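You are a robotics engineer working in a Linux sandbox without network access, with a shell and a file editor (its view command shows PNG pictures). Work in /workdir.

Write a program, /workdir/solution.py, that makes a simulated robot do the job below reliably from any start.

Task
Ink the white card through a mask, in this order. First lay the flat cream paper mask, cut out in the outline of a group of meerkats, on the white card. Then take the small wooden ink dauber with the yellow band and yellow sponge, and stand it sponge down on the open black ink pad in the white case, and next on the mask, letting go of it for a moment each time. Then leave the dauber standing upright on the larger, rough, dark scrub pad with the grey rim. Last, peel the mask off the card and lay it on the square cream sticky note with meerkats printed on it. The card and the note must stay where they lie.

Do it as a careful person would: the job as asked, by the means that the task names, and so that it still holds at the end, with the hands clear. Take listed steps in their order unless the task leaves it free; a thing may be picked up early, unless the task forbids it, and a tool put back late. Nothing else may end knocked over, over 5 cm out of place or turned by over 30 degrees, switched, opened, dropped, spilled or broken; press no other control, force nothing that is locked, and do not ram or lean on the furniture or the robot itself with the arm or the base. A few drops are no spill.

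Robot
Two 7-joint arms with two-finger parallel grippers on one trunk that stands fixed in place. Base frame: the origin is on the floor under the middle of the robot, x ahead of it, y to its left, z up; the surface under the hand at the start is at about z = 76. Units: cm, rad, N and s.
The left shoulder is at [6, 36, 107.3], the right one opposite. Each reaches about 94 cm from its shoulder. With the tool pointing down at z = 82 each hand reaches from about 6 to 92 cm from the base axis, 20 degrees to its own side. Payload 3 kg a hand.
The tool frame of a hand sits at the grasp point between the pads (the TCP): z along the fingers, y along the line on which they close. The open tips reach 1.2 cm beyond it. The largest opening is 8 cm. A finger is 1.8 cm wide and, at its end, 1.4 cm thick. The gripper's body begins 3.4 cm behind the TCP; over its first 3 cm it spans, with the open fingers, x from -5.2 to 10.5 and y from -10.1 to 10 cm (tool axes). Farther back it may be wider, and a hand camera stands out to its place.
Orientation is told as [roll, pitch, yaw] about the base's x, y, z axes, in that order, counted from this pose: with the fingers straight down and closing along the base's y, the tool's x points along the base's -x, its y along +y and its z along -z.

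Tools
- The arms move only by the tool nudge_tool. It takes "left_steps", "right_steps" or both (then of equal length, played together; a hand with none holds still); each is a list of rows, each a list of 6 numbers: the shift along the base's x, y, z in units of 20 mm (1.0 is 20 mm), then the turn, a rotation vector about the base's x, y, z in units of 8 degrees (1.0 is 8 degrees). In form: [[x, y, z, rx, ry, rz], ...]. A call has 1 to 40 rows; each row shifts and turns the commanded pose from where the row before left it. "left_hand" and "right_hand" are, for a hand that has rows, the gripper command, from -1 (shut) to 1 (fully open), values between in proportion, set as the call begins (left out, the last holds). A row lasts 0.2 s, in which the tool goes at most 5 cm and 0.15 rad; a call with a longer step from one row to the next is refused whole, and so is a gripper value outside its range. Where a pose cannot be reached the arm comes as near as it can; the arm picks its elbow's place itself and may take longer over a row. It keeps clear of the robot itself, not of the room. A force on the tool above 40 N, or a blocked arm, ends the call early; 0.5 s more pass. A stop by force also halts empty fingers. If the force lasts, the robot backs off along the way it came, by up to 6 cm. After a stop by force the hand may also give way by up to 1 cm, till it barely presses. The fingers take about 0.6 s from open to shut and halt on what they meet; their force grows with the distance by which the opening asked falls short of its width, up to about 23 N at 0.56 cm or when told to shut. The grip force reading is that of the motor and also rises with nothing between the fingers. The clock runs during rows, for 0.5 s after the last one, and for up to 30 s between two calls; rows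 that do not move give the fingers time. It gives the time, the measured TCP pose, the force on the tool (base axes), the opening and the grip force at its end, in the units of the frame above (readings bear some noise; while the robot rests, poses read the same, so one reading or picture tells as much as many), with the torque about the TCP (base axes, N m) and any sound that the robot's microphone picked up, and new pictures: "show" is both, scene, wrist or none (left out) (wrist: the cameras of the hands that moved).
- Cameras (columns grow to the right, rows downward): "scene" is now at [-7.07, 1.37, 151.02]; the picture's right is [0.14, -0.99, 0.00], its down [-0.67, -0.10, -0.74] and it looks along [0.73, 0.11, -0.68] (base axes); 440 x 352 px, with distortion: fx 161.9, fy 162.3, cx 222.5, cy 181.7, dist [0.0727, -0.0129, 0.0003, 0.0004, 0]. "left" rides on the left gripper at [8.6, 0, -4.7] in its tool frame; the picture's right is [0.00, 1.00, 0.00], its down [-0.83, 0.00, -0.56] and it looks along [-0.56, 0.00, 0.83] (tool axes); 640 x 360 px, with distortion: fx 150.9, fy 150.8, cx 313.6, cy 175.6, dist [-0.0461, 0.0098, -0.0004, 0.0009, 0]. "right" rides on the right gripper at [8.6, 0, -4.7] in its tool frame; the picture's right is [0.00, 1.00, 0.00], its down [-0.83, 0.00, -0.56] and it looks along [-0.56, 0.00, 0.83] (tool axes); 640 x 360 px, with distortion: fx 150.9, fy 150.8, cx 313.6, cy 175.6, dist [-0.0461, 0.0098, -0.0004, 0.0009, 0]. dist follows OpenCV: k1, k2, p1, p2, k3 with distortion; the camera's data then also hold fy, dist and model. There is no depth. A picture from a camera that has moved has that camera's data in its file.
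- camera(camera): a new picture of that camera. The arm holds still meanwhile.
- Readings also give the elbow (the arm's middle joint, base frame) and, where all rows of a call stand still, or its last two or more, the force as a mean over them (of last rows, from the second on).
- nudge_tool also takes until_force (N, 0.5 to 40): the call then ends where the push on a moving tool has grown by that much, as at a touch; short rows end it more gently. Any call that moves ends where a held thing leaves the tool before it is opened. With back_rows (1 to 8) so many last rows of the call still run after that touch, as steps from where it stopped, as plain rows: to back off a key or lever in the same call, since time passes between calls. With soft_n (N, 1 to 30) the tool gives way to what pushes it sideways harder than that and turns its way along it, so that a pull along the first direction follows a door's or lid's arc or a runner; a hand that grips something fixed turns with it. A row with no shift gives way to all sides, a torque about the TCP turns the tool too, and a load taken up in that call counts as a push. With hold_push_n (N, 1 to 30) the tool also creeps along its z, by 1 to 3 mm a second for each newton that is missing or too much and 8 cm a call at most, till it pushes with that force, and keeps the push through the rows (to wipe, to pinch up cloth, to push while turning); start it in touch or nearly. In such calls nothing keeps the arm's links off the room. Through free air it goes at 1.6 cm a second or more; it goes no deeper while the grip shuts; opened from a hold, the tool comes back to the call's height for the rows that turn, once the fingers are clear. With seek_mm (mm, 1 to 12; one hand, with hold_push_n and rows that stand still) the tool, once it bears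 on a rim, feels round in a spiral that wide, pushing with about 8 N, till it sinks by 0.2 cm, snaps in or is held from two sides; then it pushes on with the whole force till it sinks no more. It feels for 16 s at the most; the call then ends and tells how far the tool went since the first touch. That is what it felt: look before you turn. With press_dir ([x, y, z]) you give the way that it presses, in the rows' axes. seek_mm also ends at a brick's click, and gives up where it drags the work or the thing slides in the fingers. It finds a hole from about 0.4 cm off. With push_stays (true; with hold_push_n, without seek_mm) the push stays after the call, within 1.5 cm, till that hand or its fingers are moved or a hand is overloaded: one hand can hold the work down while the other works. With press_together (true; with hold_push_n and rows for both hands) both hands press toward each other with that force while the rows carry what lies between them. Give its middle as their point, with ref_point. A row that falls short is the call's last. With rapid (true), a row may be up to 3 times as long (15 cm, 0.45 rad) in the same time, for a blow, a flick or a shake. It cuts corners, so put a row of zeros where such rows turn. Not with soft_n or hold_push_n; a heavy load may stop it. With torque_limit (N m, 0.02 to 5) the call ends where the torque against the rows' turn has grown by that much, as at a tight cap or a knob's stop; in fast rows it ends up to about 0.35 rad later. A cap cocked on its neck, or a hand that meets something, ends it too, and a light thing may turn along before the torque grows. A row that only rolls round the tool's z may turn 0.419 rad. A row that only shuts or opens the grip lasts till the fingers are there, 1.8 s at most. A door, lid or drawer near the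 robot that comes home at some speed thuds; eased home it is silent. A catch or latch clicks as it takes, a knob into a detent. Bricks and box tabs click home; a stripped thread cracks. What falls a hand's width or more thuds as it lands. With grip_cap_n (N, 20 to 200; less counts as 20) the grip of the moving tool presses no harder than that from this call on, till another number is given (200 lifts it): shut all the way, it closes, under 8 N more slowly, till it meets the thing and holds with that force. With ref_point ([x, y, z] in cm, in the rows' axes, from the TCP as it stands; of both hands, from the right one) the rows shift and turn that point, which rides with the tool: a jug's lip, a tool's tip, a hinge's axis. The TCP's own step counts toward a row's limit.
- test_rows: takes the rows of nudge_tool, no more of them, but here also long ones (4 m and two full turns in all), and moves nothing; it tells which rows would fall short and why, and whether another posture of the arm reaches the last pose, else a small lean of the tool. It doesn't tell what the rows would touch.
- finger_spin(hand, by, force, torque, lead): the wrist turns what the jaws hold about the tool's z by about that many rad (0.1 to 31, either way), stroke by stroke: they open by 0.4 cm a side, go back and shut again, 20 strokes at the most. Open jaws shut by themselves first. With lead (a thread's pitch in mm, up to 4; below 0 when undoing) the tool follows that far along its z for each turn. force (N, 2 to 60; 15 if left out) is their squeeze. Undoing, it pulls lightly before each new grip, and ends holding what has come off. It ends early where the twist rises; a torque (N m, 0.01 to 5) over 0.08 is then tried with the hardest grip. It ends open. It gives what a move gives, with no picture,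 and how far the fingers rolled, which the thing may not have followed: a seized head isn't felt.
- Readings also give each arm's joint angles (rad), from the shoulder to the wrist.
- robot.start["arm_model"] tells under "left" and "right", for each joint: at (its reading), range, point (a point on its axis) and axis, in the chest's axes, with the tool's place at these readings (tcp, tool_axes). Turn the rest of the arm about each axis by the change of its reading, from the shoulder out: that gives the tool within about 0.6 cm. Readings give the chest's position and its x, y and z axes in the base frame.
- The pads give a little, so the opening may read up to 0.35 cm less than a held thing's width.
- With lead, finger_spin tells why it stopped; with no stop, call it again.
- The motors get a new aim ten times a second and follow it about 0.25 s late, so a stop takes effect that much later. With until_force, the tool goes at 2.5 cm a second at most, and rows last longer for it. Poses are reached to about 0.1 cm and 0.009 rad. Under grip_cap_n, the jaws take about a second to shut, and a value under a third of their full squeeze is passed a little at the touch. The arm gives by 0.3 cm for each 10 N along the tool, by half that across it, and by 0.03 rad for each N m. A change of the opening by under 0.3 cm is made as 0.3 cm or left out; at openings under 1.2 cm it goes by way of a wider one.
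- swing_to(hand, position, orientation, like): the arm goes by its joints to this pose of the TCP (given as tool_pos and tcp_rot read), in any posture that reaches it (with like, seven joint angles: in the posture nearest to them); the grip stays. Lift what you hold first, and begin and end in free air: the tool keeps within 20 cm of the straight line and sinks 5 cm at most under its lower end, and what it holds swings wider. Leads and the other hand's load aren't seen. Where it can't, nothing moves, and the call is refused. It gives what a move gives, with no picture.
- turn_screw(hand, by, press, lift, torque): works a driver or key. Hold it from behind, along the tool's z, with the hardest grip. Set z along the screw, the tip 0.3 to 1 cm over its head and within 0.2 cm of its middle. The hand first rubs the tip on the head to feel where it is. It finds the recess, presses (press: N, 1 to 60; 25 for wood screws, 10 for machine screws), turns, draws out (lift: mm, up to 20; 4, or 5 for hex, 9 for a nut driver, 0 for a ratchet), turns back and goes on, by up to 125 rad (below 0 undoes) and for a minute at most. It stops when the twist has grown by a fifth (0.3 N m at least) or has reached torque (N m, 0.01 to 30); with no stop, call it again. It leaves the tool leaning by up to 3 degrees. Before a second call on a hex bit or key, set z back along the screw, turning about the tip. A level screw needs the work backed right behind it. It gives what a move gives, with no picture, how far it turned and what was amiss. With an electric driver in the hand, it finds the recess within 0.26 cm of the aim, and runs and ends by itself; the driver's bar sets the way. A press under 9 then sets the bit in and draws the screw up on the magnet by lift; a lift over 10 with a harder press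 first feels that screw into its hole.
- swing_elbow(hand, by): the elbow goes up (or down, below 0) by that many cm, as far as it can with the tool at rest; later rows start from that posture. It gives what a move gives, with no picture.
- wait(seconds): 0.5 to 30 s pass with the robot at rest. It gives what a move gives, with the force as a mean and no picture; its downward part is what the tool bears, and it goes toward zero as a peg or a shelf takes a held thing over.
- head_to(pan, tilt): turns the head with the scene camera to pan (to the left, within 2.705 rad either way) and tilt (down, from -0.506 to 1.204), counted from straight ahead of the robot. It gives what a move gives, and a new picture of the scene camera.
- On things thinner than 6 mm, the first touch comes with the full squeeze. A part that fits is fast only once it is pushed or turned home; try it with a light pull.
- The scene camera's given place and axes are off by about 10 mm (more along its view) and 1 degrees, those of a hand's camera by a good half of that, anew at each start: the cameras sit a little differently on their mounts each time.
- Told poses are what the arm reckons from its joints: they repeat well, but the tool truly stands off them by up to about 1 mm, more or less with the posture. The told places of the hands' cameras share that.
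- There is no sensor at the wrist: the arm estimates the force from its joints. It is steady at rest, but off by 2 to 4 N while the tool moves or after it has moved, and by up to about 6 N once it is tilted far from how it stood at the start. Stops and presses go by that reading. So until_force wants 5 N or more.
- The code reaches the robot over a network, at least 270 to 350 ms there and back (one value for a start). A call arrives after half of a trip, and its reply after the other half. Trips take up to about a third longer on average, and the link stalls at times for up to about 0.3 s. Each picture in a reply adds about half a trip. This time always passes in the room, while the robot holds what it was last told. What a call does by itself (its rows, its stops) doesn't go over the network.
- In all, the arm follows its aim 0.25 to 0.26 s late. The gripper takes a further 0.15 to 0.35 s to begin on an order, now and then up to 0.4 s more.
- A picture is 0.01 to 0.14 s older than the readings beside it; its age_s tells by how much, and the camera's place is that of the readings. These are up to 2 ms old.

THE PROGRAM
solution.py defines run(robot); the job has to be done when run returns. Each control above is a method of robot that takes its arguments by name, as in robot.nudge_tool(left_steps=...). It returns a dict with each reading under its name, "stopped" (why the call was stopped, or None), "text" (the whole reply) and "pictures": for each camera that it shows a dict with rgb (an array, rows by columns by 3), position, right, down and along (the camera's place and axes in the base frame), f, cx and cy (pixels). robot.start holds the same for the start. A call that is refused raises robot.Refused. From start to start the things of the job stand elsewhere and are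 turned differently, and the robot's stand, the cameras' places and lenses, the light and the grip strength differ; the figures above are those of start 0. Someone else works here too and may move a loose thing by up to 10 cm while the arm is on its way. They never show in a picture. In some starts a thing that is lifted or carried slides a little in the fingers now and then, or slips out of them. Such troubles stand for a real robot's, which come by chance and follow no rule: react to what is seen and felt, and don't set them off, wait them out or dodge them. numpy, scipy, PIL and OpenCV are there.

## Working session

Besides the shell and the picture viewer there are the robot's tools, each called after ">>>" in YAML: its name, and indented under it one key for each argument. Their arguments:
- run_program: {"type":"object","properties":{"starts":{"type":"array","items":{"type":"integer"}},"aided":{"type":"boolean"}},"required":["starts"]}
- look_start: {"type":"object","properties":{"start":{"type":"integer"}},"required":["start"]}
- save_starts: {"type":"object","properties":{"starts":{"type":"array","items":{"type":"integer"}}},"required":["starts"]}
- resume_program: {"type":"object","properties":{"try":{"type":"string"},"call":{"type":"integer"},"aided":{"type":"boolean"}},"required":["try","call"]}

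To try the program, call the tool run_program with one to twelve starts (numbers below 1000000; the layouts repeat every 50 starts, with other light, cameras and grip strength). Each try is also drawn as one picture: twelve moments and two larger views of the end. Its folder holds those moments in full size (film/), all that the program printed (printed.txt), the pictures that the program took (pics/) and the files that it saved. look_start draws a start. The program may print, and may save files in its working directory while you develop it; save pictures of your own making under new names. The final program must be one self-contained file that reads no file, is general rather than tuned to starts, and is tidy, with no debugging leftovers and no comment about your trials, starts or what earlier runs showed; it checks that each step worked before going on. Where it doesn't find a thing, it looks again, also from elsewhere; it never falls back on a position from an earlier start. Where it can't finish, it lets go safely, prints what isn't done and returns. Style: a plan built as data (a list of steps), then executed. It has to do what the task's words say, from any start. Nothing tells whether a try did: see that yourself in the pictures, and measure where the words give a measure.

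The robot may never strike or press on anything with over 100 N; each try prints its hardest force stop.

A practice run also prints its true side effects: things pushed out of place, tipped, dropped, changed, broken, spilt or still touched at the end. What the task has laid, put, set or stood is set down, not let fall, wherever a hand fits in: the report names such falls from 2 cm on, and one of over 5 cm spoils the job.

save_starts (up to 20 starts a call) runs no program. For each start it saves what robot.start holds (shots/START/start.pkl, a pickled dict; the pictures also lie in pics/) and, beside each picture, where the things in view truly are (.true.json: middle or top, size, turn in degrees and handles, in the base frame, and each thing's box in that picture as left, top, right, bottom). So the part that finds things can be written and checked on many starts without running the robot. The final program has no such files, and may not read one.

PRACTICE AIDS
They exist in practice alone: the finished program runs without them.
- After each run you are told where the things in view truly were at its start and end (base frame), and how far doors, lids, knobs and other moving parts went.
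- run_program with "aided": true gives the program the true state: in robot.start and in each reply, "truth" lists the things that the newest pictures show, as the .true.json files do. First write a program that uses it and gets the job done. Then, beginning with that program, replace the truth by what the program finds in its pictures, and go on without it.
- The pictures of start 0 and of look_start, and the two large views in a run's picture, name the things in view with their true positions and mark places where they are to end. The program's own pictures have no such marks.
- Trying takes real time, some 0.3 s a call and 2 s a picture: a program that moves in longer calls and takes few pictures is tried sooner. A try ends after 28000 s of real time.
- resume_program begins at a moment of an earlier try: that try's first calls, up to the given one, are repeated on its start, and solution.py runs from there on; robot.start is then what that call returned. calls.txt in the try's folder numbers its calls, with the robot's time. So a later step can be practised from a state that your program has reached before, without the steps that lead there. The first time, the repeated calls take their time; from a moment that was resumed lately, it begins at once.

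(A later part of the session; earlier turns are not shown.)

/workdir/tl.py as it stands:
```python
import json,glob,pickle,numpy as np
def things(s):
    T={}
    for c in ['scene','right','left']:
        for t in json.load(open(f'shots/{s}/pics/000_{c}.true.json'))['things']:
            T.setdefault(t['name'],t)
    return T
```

View /workdir/pics/s0_right.png

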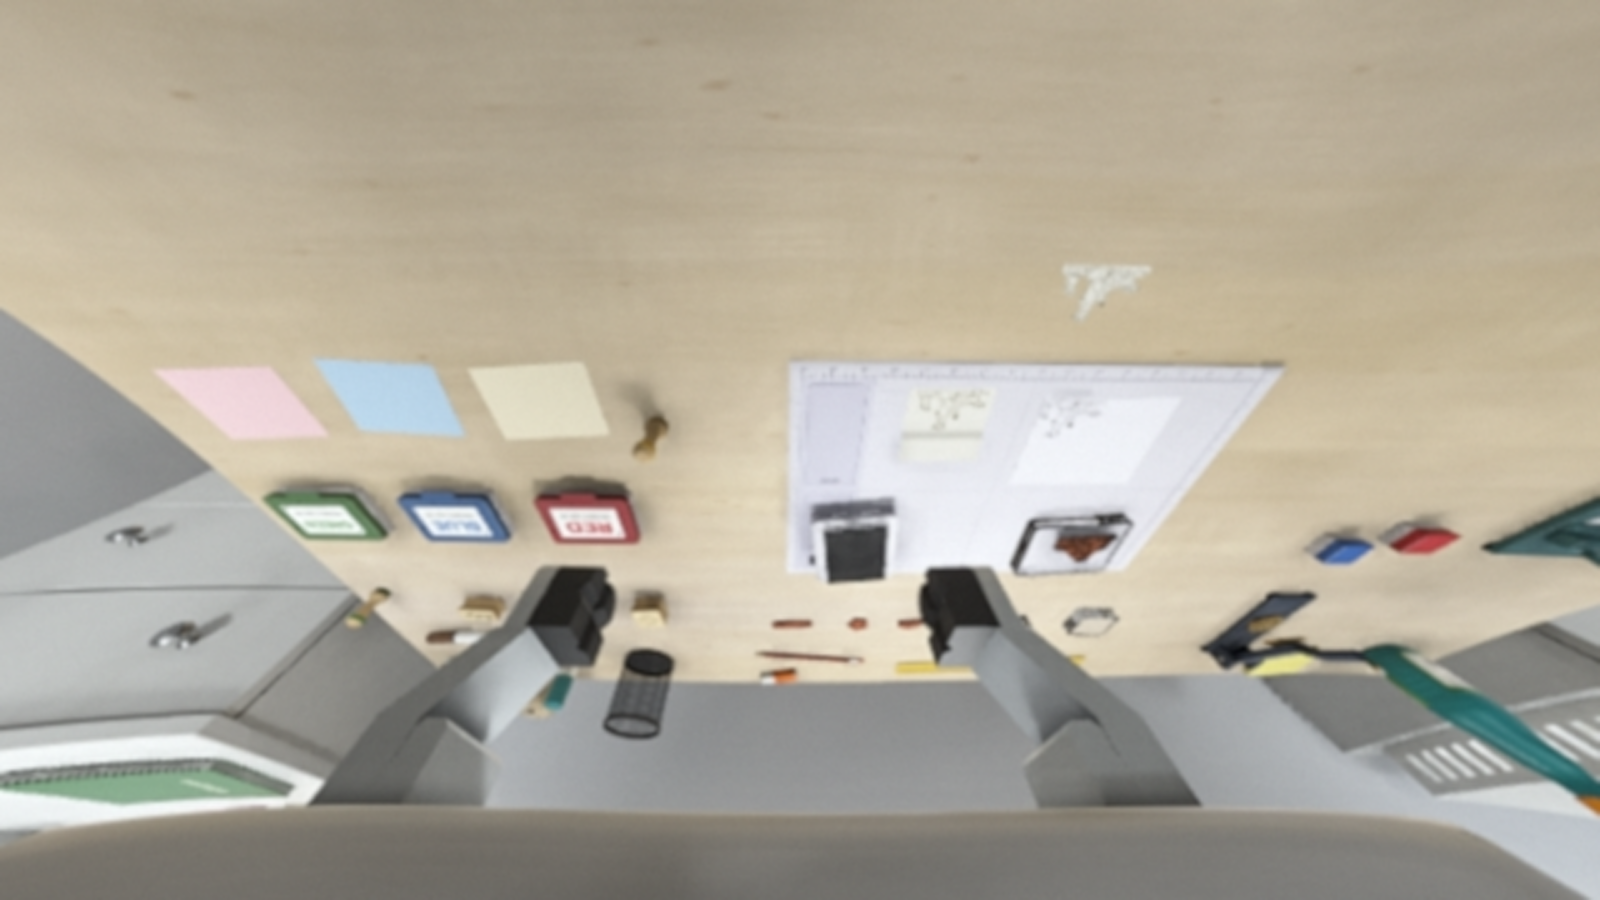

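View /workdir/pics/s0_left.png

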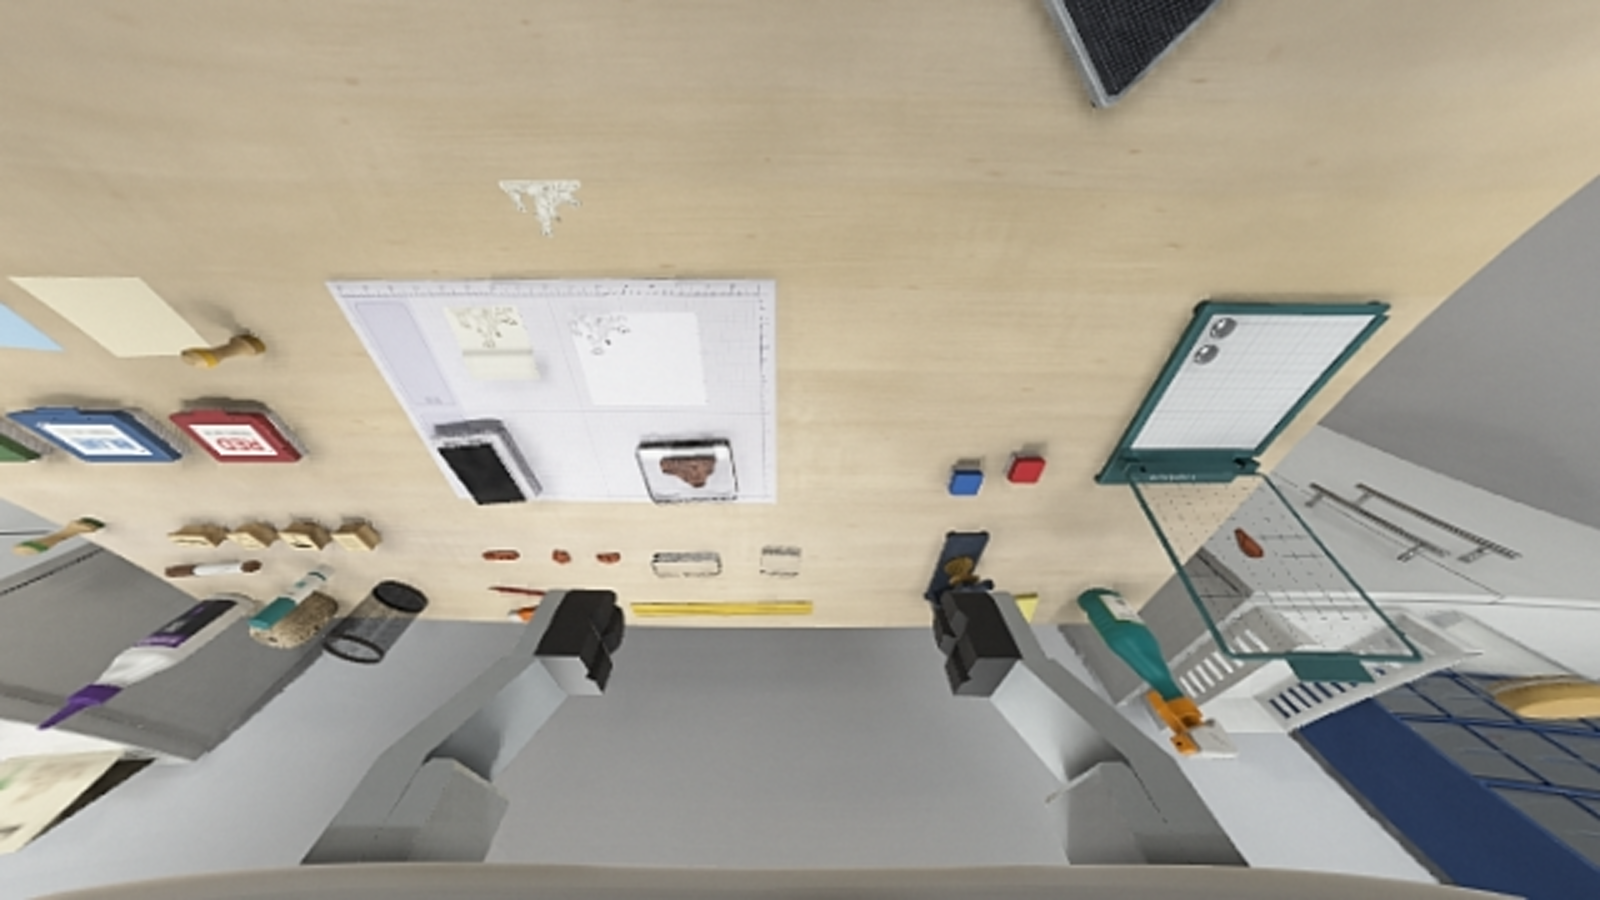

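View /workdir/pics/s0_scene.png

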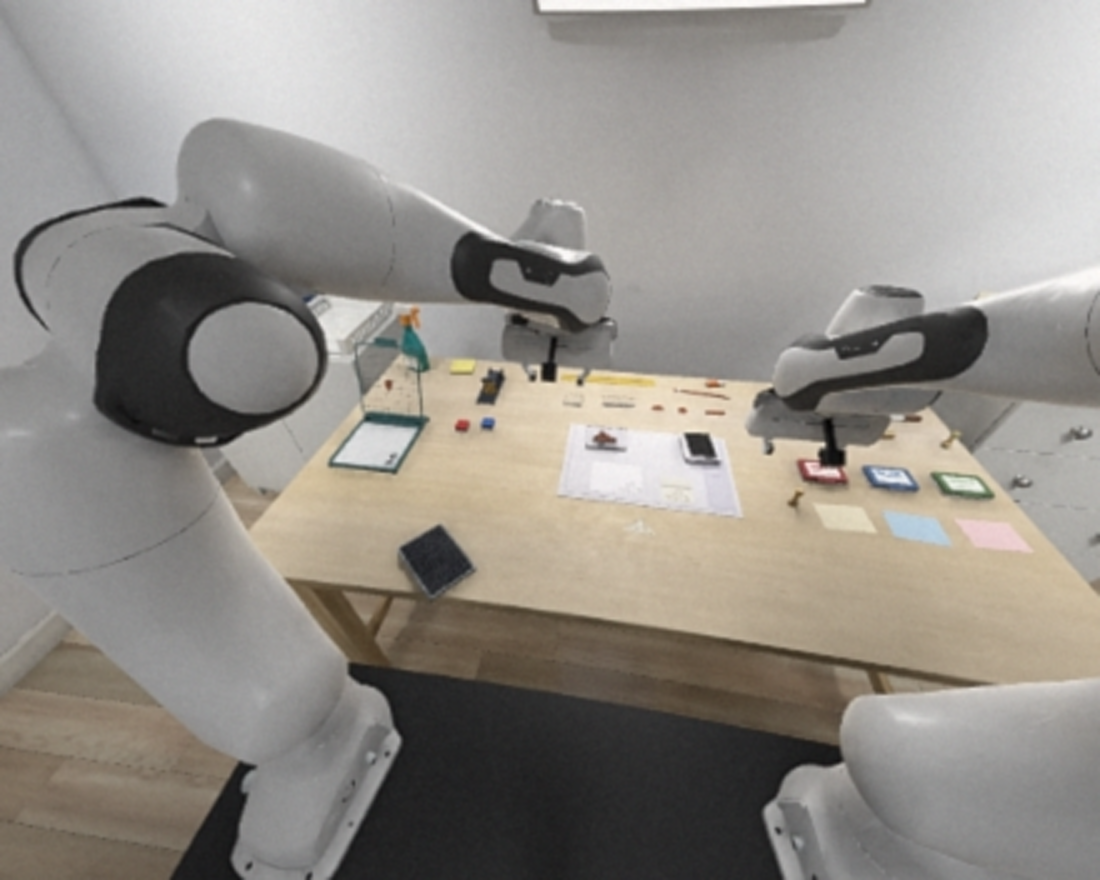

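```bash
cd /workdir; python3 -c "
from tl import *
for s in range(40):
    T=things(s)
    m=T['flat meerkat mask']['centre'];d=T['yellow ink dauber'];p=T['stamp scrub pad']
    print(s,m[:2],'dauber',d['centre'],d['tilt'],'rel',np.round(np.array(d['centre'][:2])-m[:2],1),'scrub',p['centre'][:2],p['yaw'],'rel',np.round(np.array(p['centre'][:2])-m[:2],1), np.round(np.array(T['black ink pad']['centre'][:2])-m[:2],1), T['black ink pad']['yaw'])
"
```

```text
0 [51.4, -10.0] dauber [63.8, -45.7, 78.5] 0 rel [ 12.4 -35.7] scrub [36.5, 32.1] 49.0 rel [-14.9  42.1] [ 27.9 -16.2] -84.0
1 [46.4, 5.0] dauber [41.3, -25.2, 78.5] 0 rel [ -5.1 -30.2] scrub [50.7, 33.7] 175.0 rel [ 4.3 28.7] [ 27.9 -16.2] -84.0
2 [56.4, -5.0] dauber [59.1, -16.9, 78.5] 0 rel [  2.7 -11.9] scrub [44.5, 29.2] 24.0 rel [-11.9  34.2] [ 27.9 -16.2] -84.0
3 [41.4, 0.0] dauber [34.3, -23.3, 78.5] 0 rel [ -7.1 -23.3] scrub [30.8, 41.6] -180.0 rel [-10.6  41.6] [ 27.9 -16.2] -84.0
4 [41.4, -5.0] dauber [39.5, -25.3, 78.5] 0 rel [ -1.9 -20.3] scrub [28.7, 15.5] 157.0 rel [-12.7  20.5] [ 27.9 -16.2] -84.0
5 [46.4, -5.0] dauber [50.5, -23.4, 78.5] 0 rel [  4.1 -18.4] scrub [59.7, 24.1] -19.0 rel [13.3 29.1] [ 27.9 -16.2] -84.0
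6 [41.4, 0.0] dauber [33.5, 6.6, 78.5] 0 rel [-7.9  6.6] scrub [43.1, 42.2] -157.0 rel [ 1.7 42.2] [ 27.9 -16.2] -84.0
7 [41.4, 0.0] dauber [37.2, -37.1, 78.5] 0 rel [ -4.2 -37.1] scrub [33.8, 34.6] -136.0 rel [-7.6 34.6] [ 27.9 -16.2] -84.0
8 [41.4, 0.0] dauber [31.1, -10.2, 78.5] 0 rel [-10.3 -10.2] scrub [39.8, 38.3] 17.0 rel [-1.6 38.3] [ 27.9 -16.2] -84.0
9 [41.4, 0.0] dauber [34.4, -9.3, 78.5] 0 rel [-7.  -9.3] scrub [54.2, 28.6] -114.0 rel [12.8 28.6] [ 27.9 -16.2] -84.0
10 [51.4, -10.0] dauber [47.1, -26.9, 78.5] 0 rel [ -4.3 -16.9] scrub [36.3, 21.6] 180.0 rel [-15.1  31.6] [ 27.9 -16.2] -84.0
11 [41.4, 0.0] dauber [22.6, -2.8, 78.5] 0 rel [-18.8  -2.8] scrub [35.2, 13.8] 92.0 rel [-6.2 13.8] [ 27.9 -16.2] -84.0
12 [46.4, 0.0] dauber [33.5, -12.6, 78.5] 0 rel [-12.9 -12.6] scrub [36.2, 12.0] -81.0 rel [-10.2  12. ] [ 27.9 -16.2] -84.0
13 [46.4, 0.0] dauber [25.4, -13.6, 78.5] 0 rel [-21.  -13.6] scrub [57.4, 29.6] -178.0 rel [11.  29.6] [ 27.9 -16.2] -84.0
14 [41.4, 5.0] dauber [23.6, -10.3, 78.5] 0 rel [-17.8 -15.3] scrub [50.9, 36.5] 31.0 rel [ 9.5 31.5] [ 27.9 -16.2] -84.0
15 [41.4, -5.0] dauber [38.6, -39.5, 78.5] 0 rel [ -2.8 -34.5] scrub [44.2, 29.9] 103.0 rel [ 2.8 34.9] [ 27.9 -16.2] -84.0
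16 [41.4, 0.0] dauber [33.1, -10.8, 78.5] 0 rel [ -8.3 -10.8] scrub [40.8, 28.4] 86.0 rel [-0.6 28.4] [ 27.9 -16.2] -84.0
17 [41.4, 5.0] dauber [29.0, -28.8, 78.5] 0 rel [-12.4 -33.8] scrub [33.2, 36.9] -49.0 rel [-8.2 31.9] [ 27.9 -16.2] -84.0
18 [41.4, -5.0] dauber [22.2, -3.9, 78.5] 0 rel [-19.2   1.1] scrub [34.1, 21.8] -61.0 rel [-7.3 26.8] [ 27.9 -16.2] -84.0
19 [46.4, -5.0] dauber [45.9, -17.4, 78.5] 0 rel [ -0.5 -12.4] scrub [33.6, 31.1] -99.0 rel [-12.8  36.1] [ 27.9 -16.2] -84.0
20 [46.4, -5.0] dauber [37.3, -14.0, 78.5] 0 rel [-9.1 -9. ] scrub [38.7, 15.6] -66.0 rel [-7.7 20.6] [ 27.9 -16.2] -84.0
21 [46.4, 5.0] dauber [34.8, -1.4, 78.5] 0 rel [-11.6  -6.4] scrub [39.5, 40.0] -17.0 rel [-6.9 35. ] [ 27.9 -16.2] -84.0
22 [41.4, -5.0] dauber [39.0, -39.5, 78.5] 0 rel [ -2.4 -34.5] scrub [33.6, 15.5] 69.0 rel [-7.8 20.5] [ 27.9 -16.2] -84.0
23 [46.4, -5.0] dauber [34.5, -18.1, 78.5] 0 rel [-11.9 -13.1] scrub [55.5, 25.1] 177.0 rel [ 9.1 30.1] [ 27.9 -16.2] -84.0
24 [41.4, 0.0] dauber [37.1, -15.6, 78.5] 0 rel [ -4.3 -15.6] scrub [40.3, 32.6] -156.0 rel [-1.1 32.6] [ 27.9 -16.2] -84.0
25 [41.4, 5.0] dauber [51.1, -24.9, 78.5] 0 rel [  9.7 -29.9] scrub [24.6, 10.2] -85.0 rel [-16.8   5.2] [ 27.9 -16.2] -84.0
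26 [41.4, -5.0] dauber [34.8, -32.3, 78.5] 0 rel [ -6.6 -27.3] scrub [33.1, 30.9] 5.0 rel [-8.3 35.9] [ 27.9 -16.2] -84.0
27 [41.4, 0.0] dauber [43.1, -14.5, 78.5] 0 rel [  1.7 -14.5] scrub [50.2, 33.1] 116.0 rel [ 8.8 33.1] [ 27.9 -16.2] -84.0
28 [41.4, 0.0] dauber [22.8, -10.9, 78.5] 0 rel [-18.6 -10.9] scrub [38.1, 33.7] -8.0 rel [-3.3 33.7] [ 27.9 -16.2] -84.0
29 [41.4, 0.0] dauber [36.6, -27.5, 78.5] 0 rel [ -4.8 -27.5] scrub [54.8, 36.4] -31.0 rel [13.4 36.4] [ 27.9 -16.2] -84.0
30 [51.4, 0.0] dauber [33.9, -26.2, 78.5] 0 rel [-17.5 -26.2] scrub [45.4, 26.6] 51.0 rel [-6.  26.6] [ 27.9 -16.2] -84.0
31 [41.4, 5.0] dauber [32.7, -3.3, 78.5] 0 rel [-8.7 -8.3] scrub [30.1, 20.6] -82.0 rel [-11.3  15.6] [ 27.9 -16.2] -84.0
32 [41.4, -5.0] dauber [22.7, -33.1, 78.5] 0 rel [-18.7 -28.1] scrub [27.0, 18.6] 50.0 rel [-14.4  23.6] [ 27.9 -16.2] -84.0
33 [46.4, -15.0] dauber [41.0, -13.4, 78.5] 0 rel [-5.4  1.6] scrub [29.9, 23.4] -11.0 rel [-16.5  38.4] [ 27.9 -16.2] -84.0
34 [41.4, 0.0] dauber [32.4, -6.6, 78.5] 0 rel [-9.  -6.6] scrub [24.5, 10.4] -177.0 rel [-16.9  10.4] [ 27.9 -16.2] -84.0
35 [51.4, 0.0] dauber [40.4, -8.3, 78.5] 0 rel [-11.   -8.3] scrub [36.8, 14.5] -78.0 rel [-14.6  14.5] [ 27.9 -16.2] -84.0
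36 [41.4, -5.0] dauber [37.5, -43.8, 78.5] 0 rel [ -3.9 -38.8] scrub [42.1, 32.6] 53.0 rel [ 0.7 37.6] [ 27.9 -16.2] -84.0
37 [41.4, 5.0] dauber [23.5, -17.4, 78.5] 0 rel [-17.9 -22.4] scrub [44.4, 37.8] -165.0 rel [ 3.  32.8] [ 27.9 -16.2] -84.0
38 [41.4, -5.0] dauber [38.1, -44.3, 78.5] 0 rel [ -3.3 -39.3] scrub [31.5, 13.2] -21.0 rel [-9.9 18.2] [ 27.9 -16.2] -84.0
39 [41.4, 0.0] dauber [29.7, -5.1, 78.5] 0 rel [-11.7  -5.1] scrub [39.5, 12.8] -97.0 rel [-1.9 12.8] [ 27.9 -16.2] -84.0
```

>>> look_start:
  start: 3

```text
clock: 0.0
left_tool_pos: [56.16, 20.26, 108.61]
left_tcp_rot: [0.0, 0.0, 0.002]
left_contact_force: [0.0, 0.0, 0.0]
left_moment: [0.0, 0.0, 0.0]
left_gripper_width: 7.99
left_gripper_force: 0.2
left_joint angles: [0.216, -0.075, 0.087, 2.119, 0.007, 1.1, 0.3]
left_elbow: [11.51, 34.1, 139.42]
right_tool_pos: [50.38, -20.01, 102.44]
right_tcp_rot: [0.0, 0.002, 0.0]
right_contact_force: [0.0, 0.0, 0.0]
right_moment: [0.0, 0.0, 0.0]
right_gripper_width: 7.99
right_gripper_force: 0.1
right_joint angles: [0.243, -0.169, 0.101, 2.389, 0.023, 0.922, 0.33]
right_elbow: [8.5, -34.5, 139.78]
chest position: [0.01, -0.01, 107.3]
chest axes: [[1.0, 0.0, 0.0], [0.0, 1.0, 0.0], [0.0, 0.0, 1.0]]
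head pan, tilt: [0.056, 1.044]
pictures: runs/003_start3/pics/000_scene.png, runs/003_start3/pics/000_right.png, runs/003_start3/pics/000_left.png
```

```bash
mkdir -p /workdir/dev; cd /workdir/dev; cat > lib.py <<'E'
import numpy as np, cv2, math, pickle, json
from scipy.spatial.transform import Rotation as Rot
R0 = np.diag([-1.0, 1.0, -1.0])
def rpy(r=0,p=0,y=0):
    return Rot.from_euler('xyz',[r,p,y]).as_matrix() @ R0
class Rig:
    def __init__(s, robot):
        s.robot=robot; s.last=robot.start; s.cmd={}
        for h in ('left','right'): s.sync(h)
        s.truth={}; s.note(robot.start)
    def note(s,r):
        s.last=r
        t=r.get('truth')
        if t:
            if isinstance(t,dict): t=t.get('things',t)
            for x in t: s.truth[x['name']]=x
    def pos(s,h): return np.array(s.last[h+'_tool_pos'],float)
    def rot(s,h): return rpy(*s.last[h+'_tcp_rot'])
    def sync(s,h): s.cmd[h]=(s.pos(h),s.rot(h))
    def rows(s,h,p,R,step=4.0,turn=0.13,n=None):
        p0,Rc=s.cmd[h]
        p=p0 if p is None else np.array(p,float)
        R=Rc if R is None else R
        rv=Rot.from_matrix(R@Rc.T).as_rotvec()
        if n is None: n=max(1,int(math.ceil(max(np.linalg.norm(p-p0)/step,np.linalg.norm(rv)/turn))))
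        s.cmd[h]=(p,R)
        return [list((p-p0)/n/2.0)+list(rv/n/math.radians(8))]*n
    def go(s,h,p=None,R=None,step=4.0,grip=None,show='none',n=None,pad=0,tag='',**kw):
        s.sync(h)
        rows=s.rows(h,p,R,step,n=n)+[[0]*6]*pad
        rows=[[float(v) for v in r] for r in rows]
        while rows:
            a={h+'_steps':rows[:40]}; rows=rows[40:]
            if grip is not None: a[h+'_hand']=float(grip)
            r=s.robot.nudge_tool(show=show if not rows else 'none',**a,**kw); s.note(r)
        s.say(h,tag)
        return r
    def say(s,h,tag=''):
        r=s.last
        print(f"{tag:10s} t={r['clock']:.1f} {h} p={r[h+'_tool_pos']} r={r[h+'_tcp_rot']} F={r[h+'_contact_force']} M={r[h+'_moment']} w={r[h+'_gripper_width']} g={r[h+'_gripper_force']} stop={r['stopped']}", ('SOUND '+str(r.get('sound')) if r.get('sound') else ''))
    def cam(s,c):
        r=s.robot.camera(camera=c); s.note(r); return r['pictures'][c]
    def tr(s,name):
        t=s.truth.get(name); print('   truth',{k:v for k,v in t.items() if k not in('box',)}); return t
def g(w): return max(-1,min(1,w/4.0-1))
MASK='flat meerkat mask';CARD='white stamped card';NOTE='stamped sticky note';DAUB='yellow ink dauber';INK='black ink pad';SCRUB='stamp scrub pad'
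E
cat > e1.py <<'E'
def run(robot):
    r=Rig(robot)
    print(type(robot.start['truth']), str(robot.start['truth'])[:300])
    m=np.array(r.tr(MASK)['centre']); d=np.array(r.tr(DAUB)['centre'])
    r.go('left',[50,35,105])
    r.go('right',[d[0]+2,d[1],88],show='wrist')
    r.go('right',[d[0]-5,d[1],84],show='wrist')
    r.go('right',[d[0]-1,d[1],83],show='wrist')
    r.go('right',[d[0]-1,d[1],90])
    r.go('right',[m[0]+3,m[1],84],show='wrist')
    r.go('right',[m[0]+3,m[1],79],show='wrist')
    print(r.last['text'])
    for n,z in ((CARD,84),(NOTE,82),(INK,86)):
        c=r.tr(n)['centre']
        r.go('right',[c[0]+2,c[1],z],show='wrist')
    c=r.tr(SCRUB)['centre']
    r.go('left',[c[0]+4,c[1],88],show='wrist')
E
cat > mk.sh <<'E'
#!/bin/bash
cd /workdir/dev; cat "$@" > ../solution.py
E
chmod +x mk.sh; ./mk.sh lib.py e1.py
```

```text
(no output)
```

>>> run_program:
  starts: [3]
  aided: true

```text
start 3: the program ran to its end; ended at 21 s after 11 calls; force stops 0; side effects: none; picture: runs/004_start3/film.png
truly, at the start (base frame, cm): flat meerkat mask middle [41.4, 0.0, 76.0], its own corners [[40.0, 3.4, 76.0], [40.0, -3.4, 76.0], [43.9, -1.2, 76.0], [44.1, -0.1, 76.0]], 100% lying open; white stamped card middle [55.9, 5.6, 76.3], its own corners [[50.8, 11.9, 76.3], [50.8, -0.8, 76.3], [61.0, -0.8, 76.3], [61.0, 11.9, 76.3]], 100% lying open; yellow ink dauber middle [34.3, -23.3, 78.5], turned 70.0 degrees; black ink pad middle [69.3, -16.2, 77.7], turned -84.0 degrees; stamp scrub pad middle [30.8, 41.6, 76.7], turned -180.0 degrees; stamped sticky note middle [53.8, -9.3, 76.5], its own corners [[50.0, -5.5, 76.3], [50.0, -13.1, 76.3], [57.6, -13.0, 76.8], [57.5, -5.4, 76.8]], 100% lying open; ink pad lid middle [69.3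, -16.2, 76.7], turned -84.0 degrees; grid paper pad middle [61.7, -2.1, 76.1], turned -90.0 degrees; meerkat stamp middle [69.1, 9.4, 78.3], turned -87.0 degrees; large acrylic block middle [69.8, 8.9, 77.1], turned -86.0 degrees; cream card middle [51.5, -46.0, 76.0], its own corners [[47.5, -41.0, 76.0], [48.1, -51.4, 76.0], [55.5, -51.0, 76.0], [54.9, -40.6, 76.0]], 100% lying open; lid of the red ink pad middle [64.7, -45.0, 77.7], turned to -0.0 degrees (shut 0.0, open 170.0); red ink pad middle [65.0, -45.0, 76.7], turned -90.0 degrees; blue cap middle [71.0, 43.0, 77.6], turned -90.0 degrees; blue ink cube middle [71.0, 43.0, 76.8], turned -90.0 degrees; small acrylic block middle [87.0, 20.0, 76.8], turned -95.0 degrees
truly, at the end (base frame, cm): flat meerkat mask middle [41.4, 0.0, 76.0], its own corners [[40.0, 3.4, 76.0], [40.0, -3.4, 76.0], [43.9, -1.2, 76.0], [44.1, -0.1, 76.0]], 100% lying open; white stamped card middle [55.9, 5.6, 76.3], its own corners [[50.8, 11.9, 76.3], [50.8, -0.8, 76.3], [61.0, -0.8, 76.3], [61.0, 11.9, 76.3]], 100% lying open; yellow ink dauber middle [34.3, -23.3, 78.5], turned 70.0 degrees; black ink pad middle [69.3, -16.2, 77.7], turned -84.0 degrees; stamp scrub pad middle [30.8, 41.6, 76.7], turned -180.0 degrees; stamped sticky note middle [53.8, -9.3, 76.5], its own corners [[50.0, -5.5, 76.3], [50.0, -13.1, 76.3], [57.6, -13.0, 76.8], [57.5, -5.4, 76.8]], 100% lying open; ink pad lid middle [69.3, -16.2, 76.7], turned -84.0 degrees; star cling stamp middle [87.6, -13.5, 76.2], turned -100.0 degrees; grid paper pad middle [61.7, -2.1, 76.1], turned -90.0 degrees; birthday cling stamp middle [87.5, -23.0, 76.2], turned -88.0 degrees; grass cling stamp middle [87.6, -6.0, 76.2], turned -84.0 degrees; large acrylic block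 middle [69.8, 8.9, 77.1], turned -86.0 degrees; meerkat stamp middle [69.1, 9.4, 78.3], turned -87.0 degrees; pencil middle [97.0, -20.0, 76.4], turned -98.0 degrees; long acrylic block middle [88.0, 6.0, 76.8], turned -87.0 degrees; wooden sun stamp middle [82.5, -42.0, 77.2], turned -86.0 degrees
truly, parts that move: lid of the red ink pad turns from 0 (shut) to 170 (open) degrees: -0 at the start, -0 to -0 on the way, -0 at the end
None 
           t=11.1 right p=[44.3, -0.0, 83.99] r=[-0.002, 0.004, -0.002] F=[-0.4, 0.1, 0.8] M=[-0.02, 0.13, -0.08] w=7.99 g=0.0 stop=None 
           t=12.5 right p=[44.45, -0.05, 78.98] r=[0.0, 0.002, -0.002] F=[0.1, 0.2, 3.0] M=[-0.17, 0.32, 0.06] w=7.99 g=0.0 stop=None 
clock: 12.5
left_tool_pos: [49.97, 34.94, 105.0]
left_tcp_rot: [0.0, 0.0, 0.002]
left_contact_force: [0.4, -2.3, -0.2]
left_moment: [0.28, 0.19, -0.11]
left_gripper_width: 7.99
left_gripper_force: 0.0
left_joint angles: [0.094, -0.298, -0.068, 2.452, -0.024, 0.99, 0.044]
left_elbow: [4.59, 36.7, 139.9]
right_tool_pos: [44.45, -0.05, 78.98]
right_tcp_rot: [0.0, 0.002, -0.002]
right_contact_force: [0.1, 0.2, 3.0]
right_moment: [-0.17, 0.32, 0.06]
right_gripper_width: 7.99
right_gripper_force: 0.0
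right_joint angles: [-1.346, -0.841, 2.155, 2.192, 1.119, 0.764, 0.03]
right_elbow: [6.8, -8.5, 124.99]
right joints allow a turn about the tool's z of: [2.094, -4.189]
chest position: [0.01, -0.01, 107.3]
chest axes: [[1.0, 0.0, 0.0], [0.0, 1.0, 0.0], [0.0, 0.0, 1.0]]
head pan, tilt: [0.056, 1.044]
   truth {'name': 'white stamped card', 'centre': [55.9, 5.6, 76.3], 'corners': [[61.0, -0.8, 76.3], [61.0, 11.9, 76.3], [50.8, 11.9, 76.3], [50.8, -0.8, 76.3]], 'top_z': 76.3, 'own_corners': [[50.8, 11.9, 76.3], [50.8, -0.8, 76.3], [61.0, -0.8, 76.3], [61.0, 11.9, 76.3]], 'lies_open': 1.0}
           t=14.3 right p=[57.94, 5.63, 84.05] r=[-0.003, 0.003, 0.0] F=[0.3, 0.5, 1.7] M=[-0.07, 0.23, -0.06] w=7.99 g=0.1 stop=None 
   truth {'name': 'stamped sticky note', 'centre': [53.8, -9.3, 76.5], 'corners': [[57.6, -13.0, 76.8], [57.5, -5.4, 76.8], [50.0, -5.5, 76.3], [50.0, -13.1, 76.3]], 'top_z': 76.8, 'own_corners': [[50.0, -5.5, 76.3], [50.0, -13.1, 76.3], [57.6, -13.0, 76.8], [57.5, -5.4, 76.8]], 'lies_open': 1.0}
           t=16.1 right p=[55.66, -9.26, 82.06] r=[0.005, 0.0, 0.0] F=[1.0, 2.2, 1.5] M=[-0.39, 0.37, 0.02] w=7.99 g=0.2 stop=None 
   truth {'name': 'black ink pad', 'centre': [69.3, -16.2, 77.7], 'size': [9.1, 10.4, 1.8], 'yaw': -84.0, 'tilt': 0, 'foot_top_z': [76.8, 78.6]}
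           t=18.1 right p=[71.36, -16.24, 85.91] r=[0.0, 0.003, 0.0] F=[-0.5, 1.1, 1.9] M=[-0.19, 0.24, -0.07] w=7.99 g=0.3 stop=None 
   truth {'name': 'stamp scrub pad', 'centre': [30.8, 41.6, 76.7], 'size': [15.0, 10.5, 1.4], 'yaw': -180.0, 'tilt': 0, 'foot_top_z': [76.0, 77.4]}
           t=21.1 left p=[34.82, 41.61, 87.92] r=[0.002, 0.0, 0.0] F=[-1.8, -1.5, -0.5] M=[0.21, -0.11, -0.07] w=7.99 g=0.0 stop=None
```

```bash
cd /workdir; ls runs/004_start3 runs/004_start3/*/; cat runs/004_start3/calls.txt | cut -c1-200; cat > dev/mont.py <<'E'
import sys,cv2,numpy as np
# mont.py out cols scale [crop=x0,y0,x1,y1] files...
out,cols,sc=sys.argv[1],int(sys.argv[2]),float(sys.argv[3]); fs=sys.argv[4:]
crop=None
if fs[0].startswith('crop='): crop=[int(v) for v in fs[0][5:].split(',')]; fs=fs[1:]
ims=[]
for f in fs:
    im=cv2.imread(f)
    if crop: im=im[crop[1]:crop[3],crop[0]:crop[2]]
    im=cv2.resize(im,None,fx=sc,fy=sc,interpolation=cv2.INTER_CUBIC if sc>1 else cv2.INTER_AREA)
    cv2.putText(im,'/'.join(f.split('/')[-3::2])[-34:],(4,14),0,0.45,(255,0,255),1); ims.append(im)
H=max(i.shape[0] for i in ims);W=max(i.shape[1] for i in ims)
rows=(len(ims)+cols-1)//cols
M=np.zeros((rows*H,cols*W,3),np.uint8)
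for k,i in enumerate(ims): M[k//cols*H:k//cols*H+i.shape[0],k%cols*W:k%cols*W+i.shape[1]]=i
cv2.imwrite(out,M)
E
python3 dev/mont.py pics/m.png 3 1 $(ls runs/004_start3/pics/*.png | grep -v 000_)
```

```text
runs/004_start3:
calls.txt
film
film.png
pics
printed.txt
solution.py

runs/004_start3/film/:
00_0s.png
01_0s.png
02_6s.png
03_6s.png
04_6s.png
05_11s.png
06_11s.png
07_18s.png
08_18s.png
09_18s.png
10_21s.png
11_21s.png

runs/004_start3/pics/:
000_left.json
000_left.png
000_right.json
000_right.png
000_scene.json
000_scene.png
002_right.json
002_right.png
003_right.json
003_right.png
005_right.json
005_right.png
007_right.json
007_right.png
009_right.json
009_right.png
010_right.json
010_right.png
011_right.json
011_right.png
012_right.json
012_right.png
014_left.json
014_left.png
1 1.7 s nudge_tool
2 3.8 s nudge_tool
3 6.1 s nudge_tool
4 7.6 s nudge_tool
5 8.9 s nudge_tool
6 11.1 s nudge_tool
7 12.5 s nudge_tool
8 14.3 s nudge_tool
9 16.1 s nudge_tool
10 18.1 s nudge_tool
11 21.1 s nudge_tool
```

View /workdir/pics/m.png

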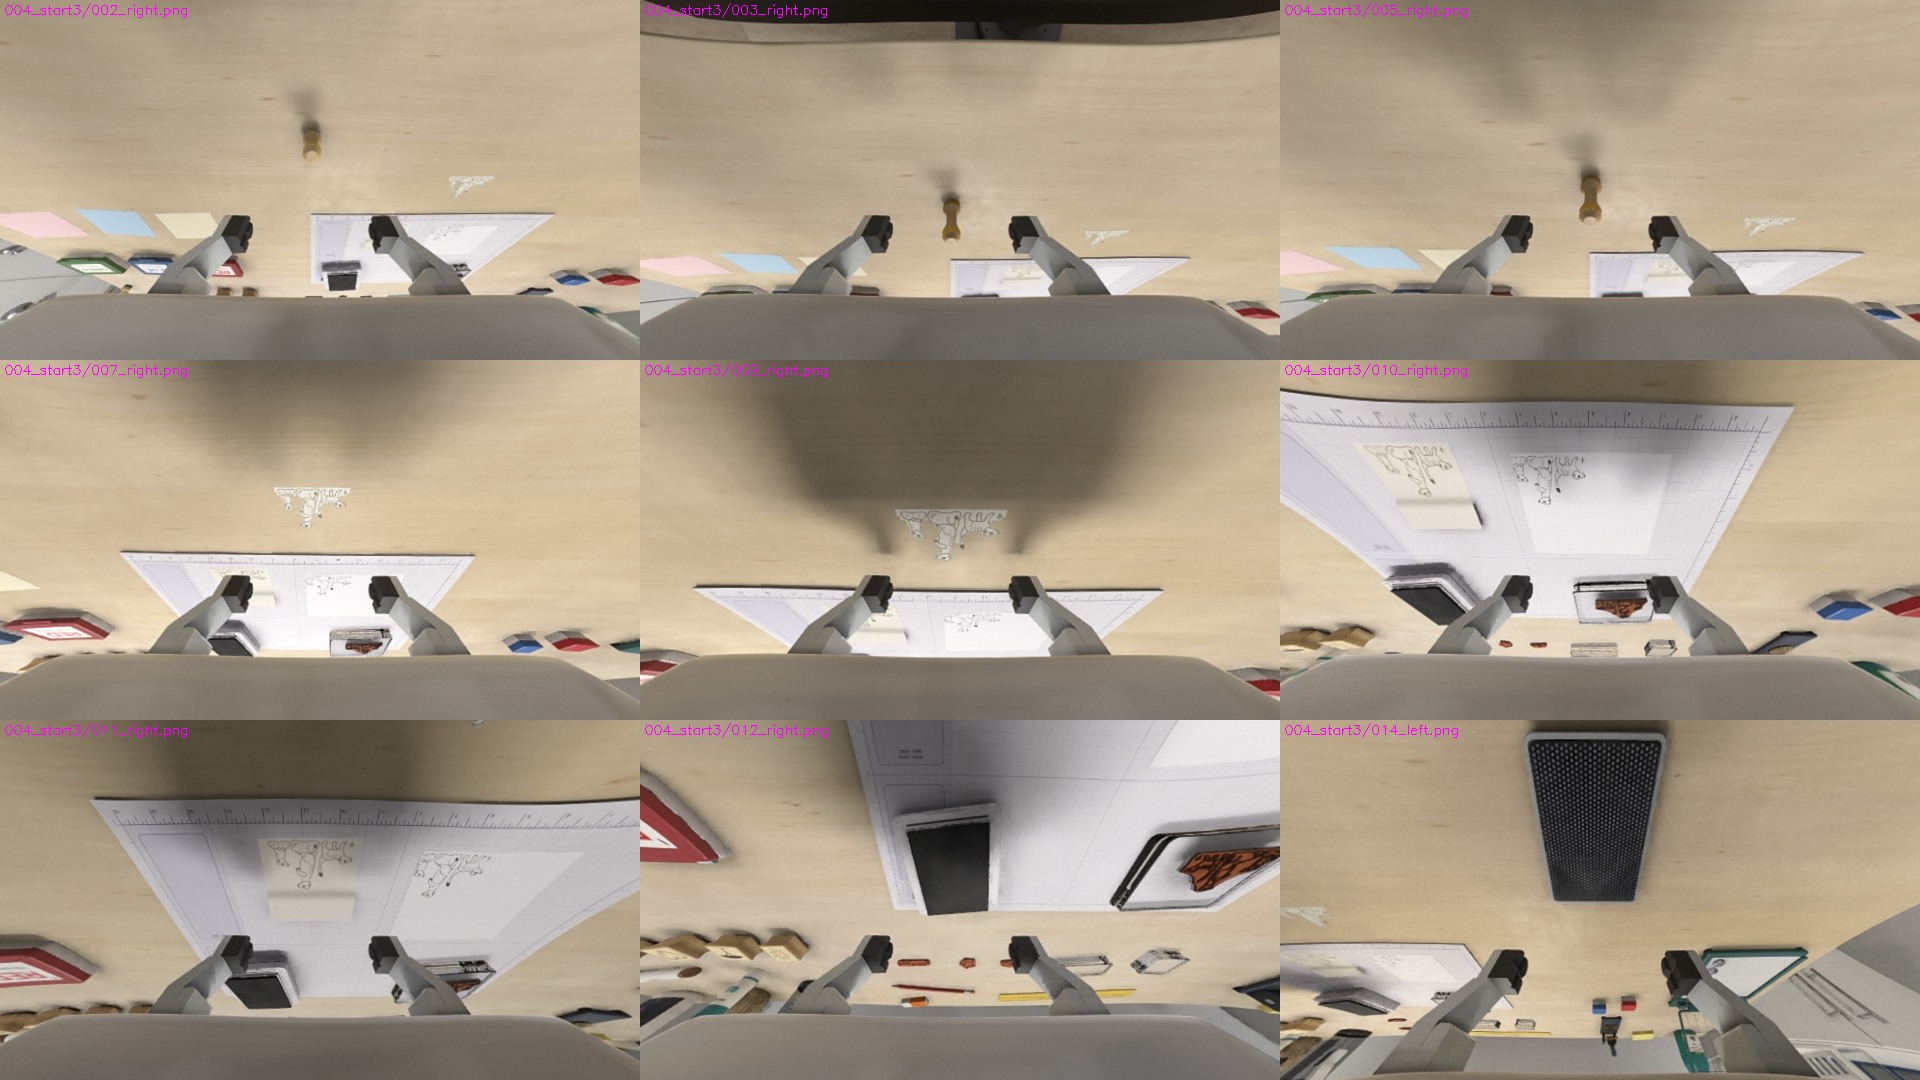

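```bash
cd /workdir; python3 dev/mont.py pics/m.png 3 6 crop=265,115,355,250 runs/004_start3/pics/00[235]_right.png;  python3 dev/mont.py pics/m2.png 1 6 crop=230,120,390,220 runs/004_start3/pics/009_right.png
```

```text
(no output)
```

View /workdir/pics/m.png

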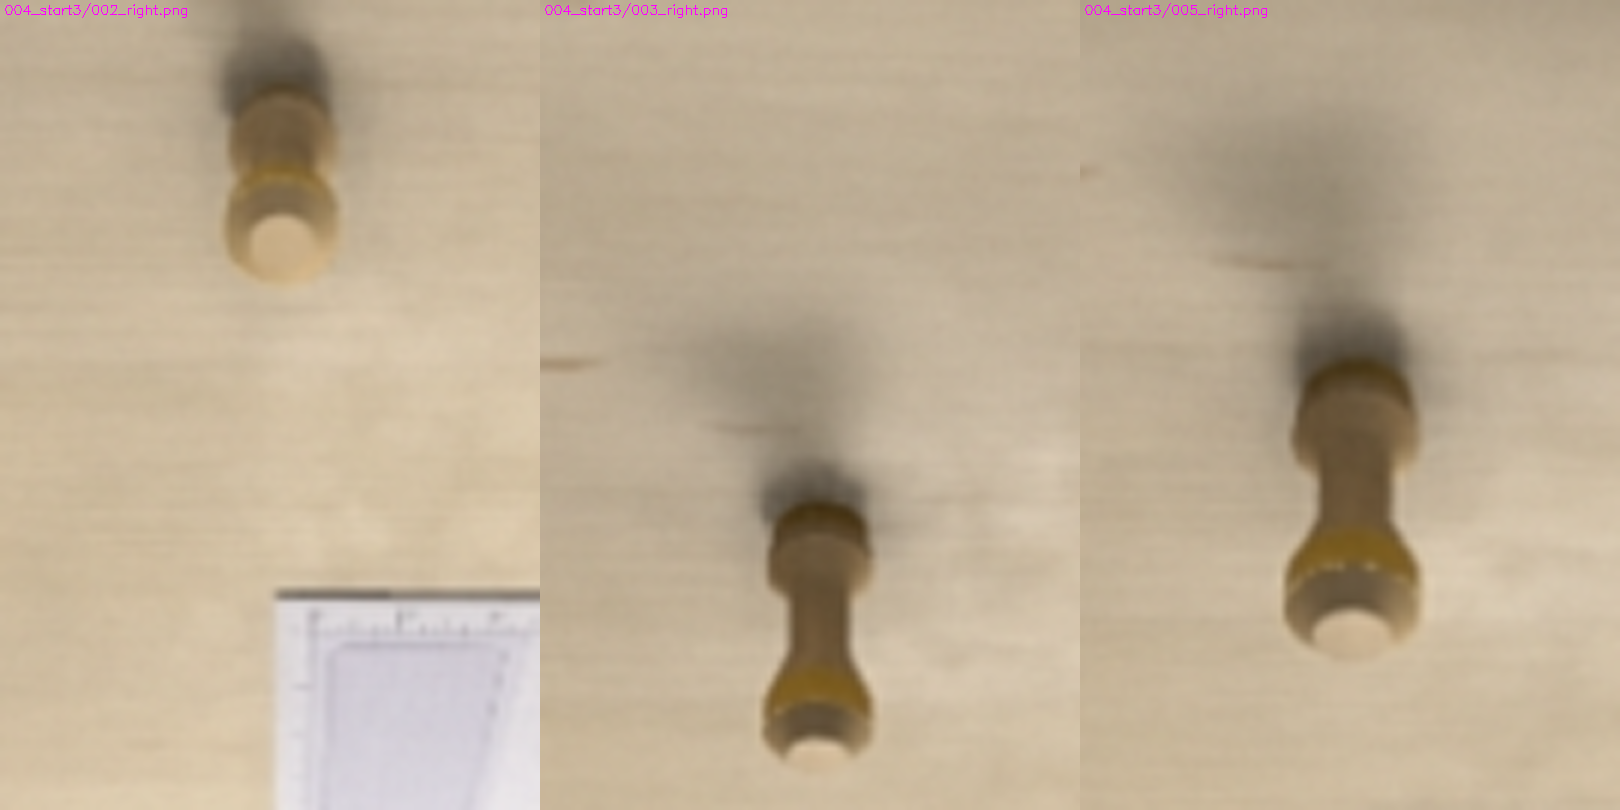

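View /workdir/pics/m2.png

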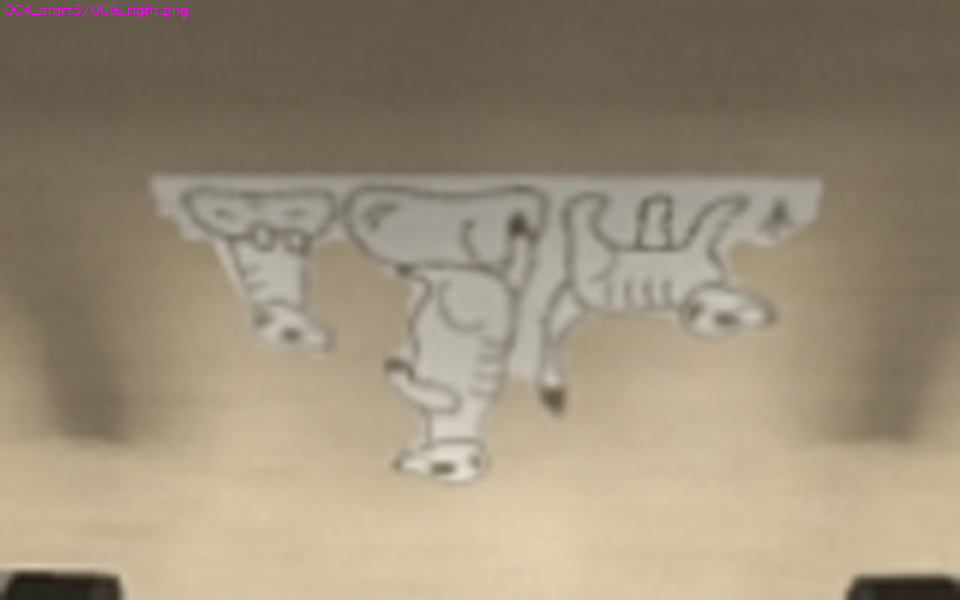

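```bash
cd /workdir/dev; cat > e2.py <<'E'
def run(robot):
    r=Rig(robot)
    m=np.array(r.tr(MASK)['centre'])
    r.go('left',[50,35,105])
    r.go('right',[m[0]-0.4,m[1],80],grip=g(3.0),show='wrist')
    r.go('right',[m[0]-0.4,m[1],77.8],pad=2)
    r.go('right',[m[0]-0.4,m[1],76.4],until_force=5,n=8,show='wrist',tag='touch'); r.tr(MASK)
    r.go('right',n=4,hold_push_n=5,tag='push')
    for w in (2.4,1.8,1.2,0):
        r.go('right',n=4,hold_push_n=5,grip=g(w),show='wrist',tag='w%.1f'%w); r.tr(MASK)
    r.go('right',r.pos('right')+[0,0,3],show='wrist',tag='lift'); r.tr(MASK)
    print(r.last['text'])
    r.go('right',r.pos('right')+[0,0,-2.5],show='wrist',tag='down'); r.tr(MASK)
    r.go('right',n=4,grip=g(4),show='wrist',tag='open'); r.tr(MASK)
    r.go('right',r.pos('right')+[0,0,3],show='wrist',tag='lift'); r.tr(MASK)
E
./mk.sh lib.py e2.py
```

```text
(no output)
```

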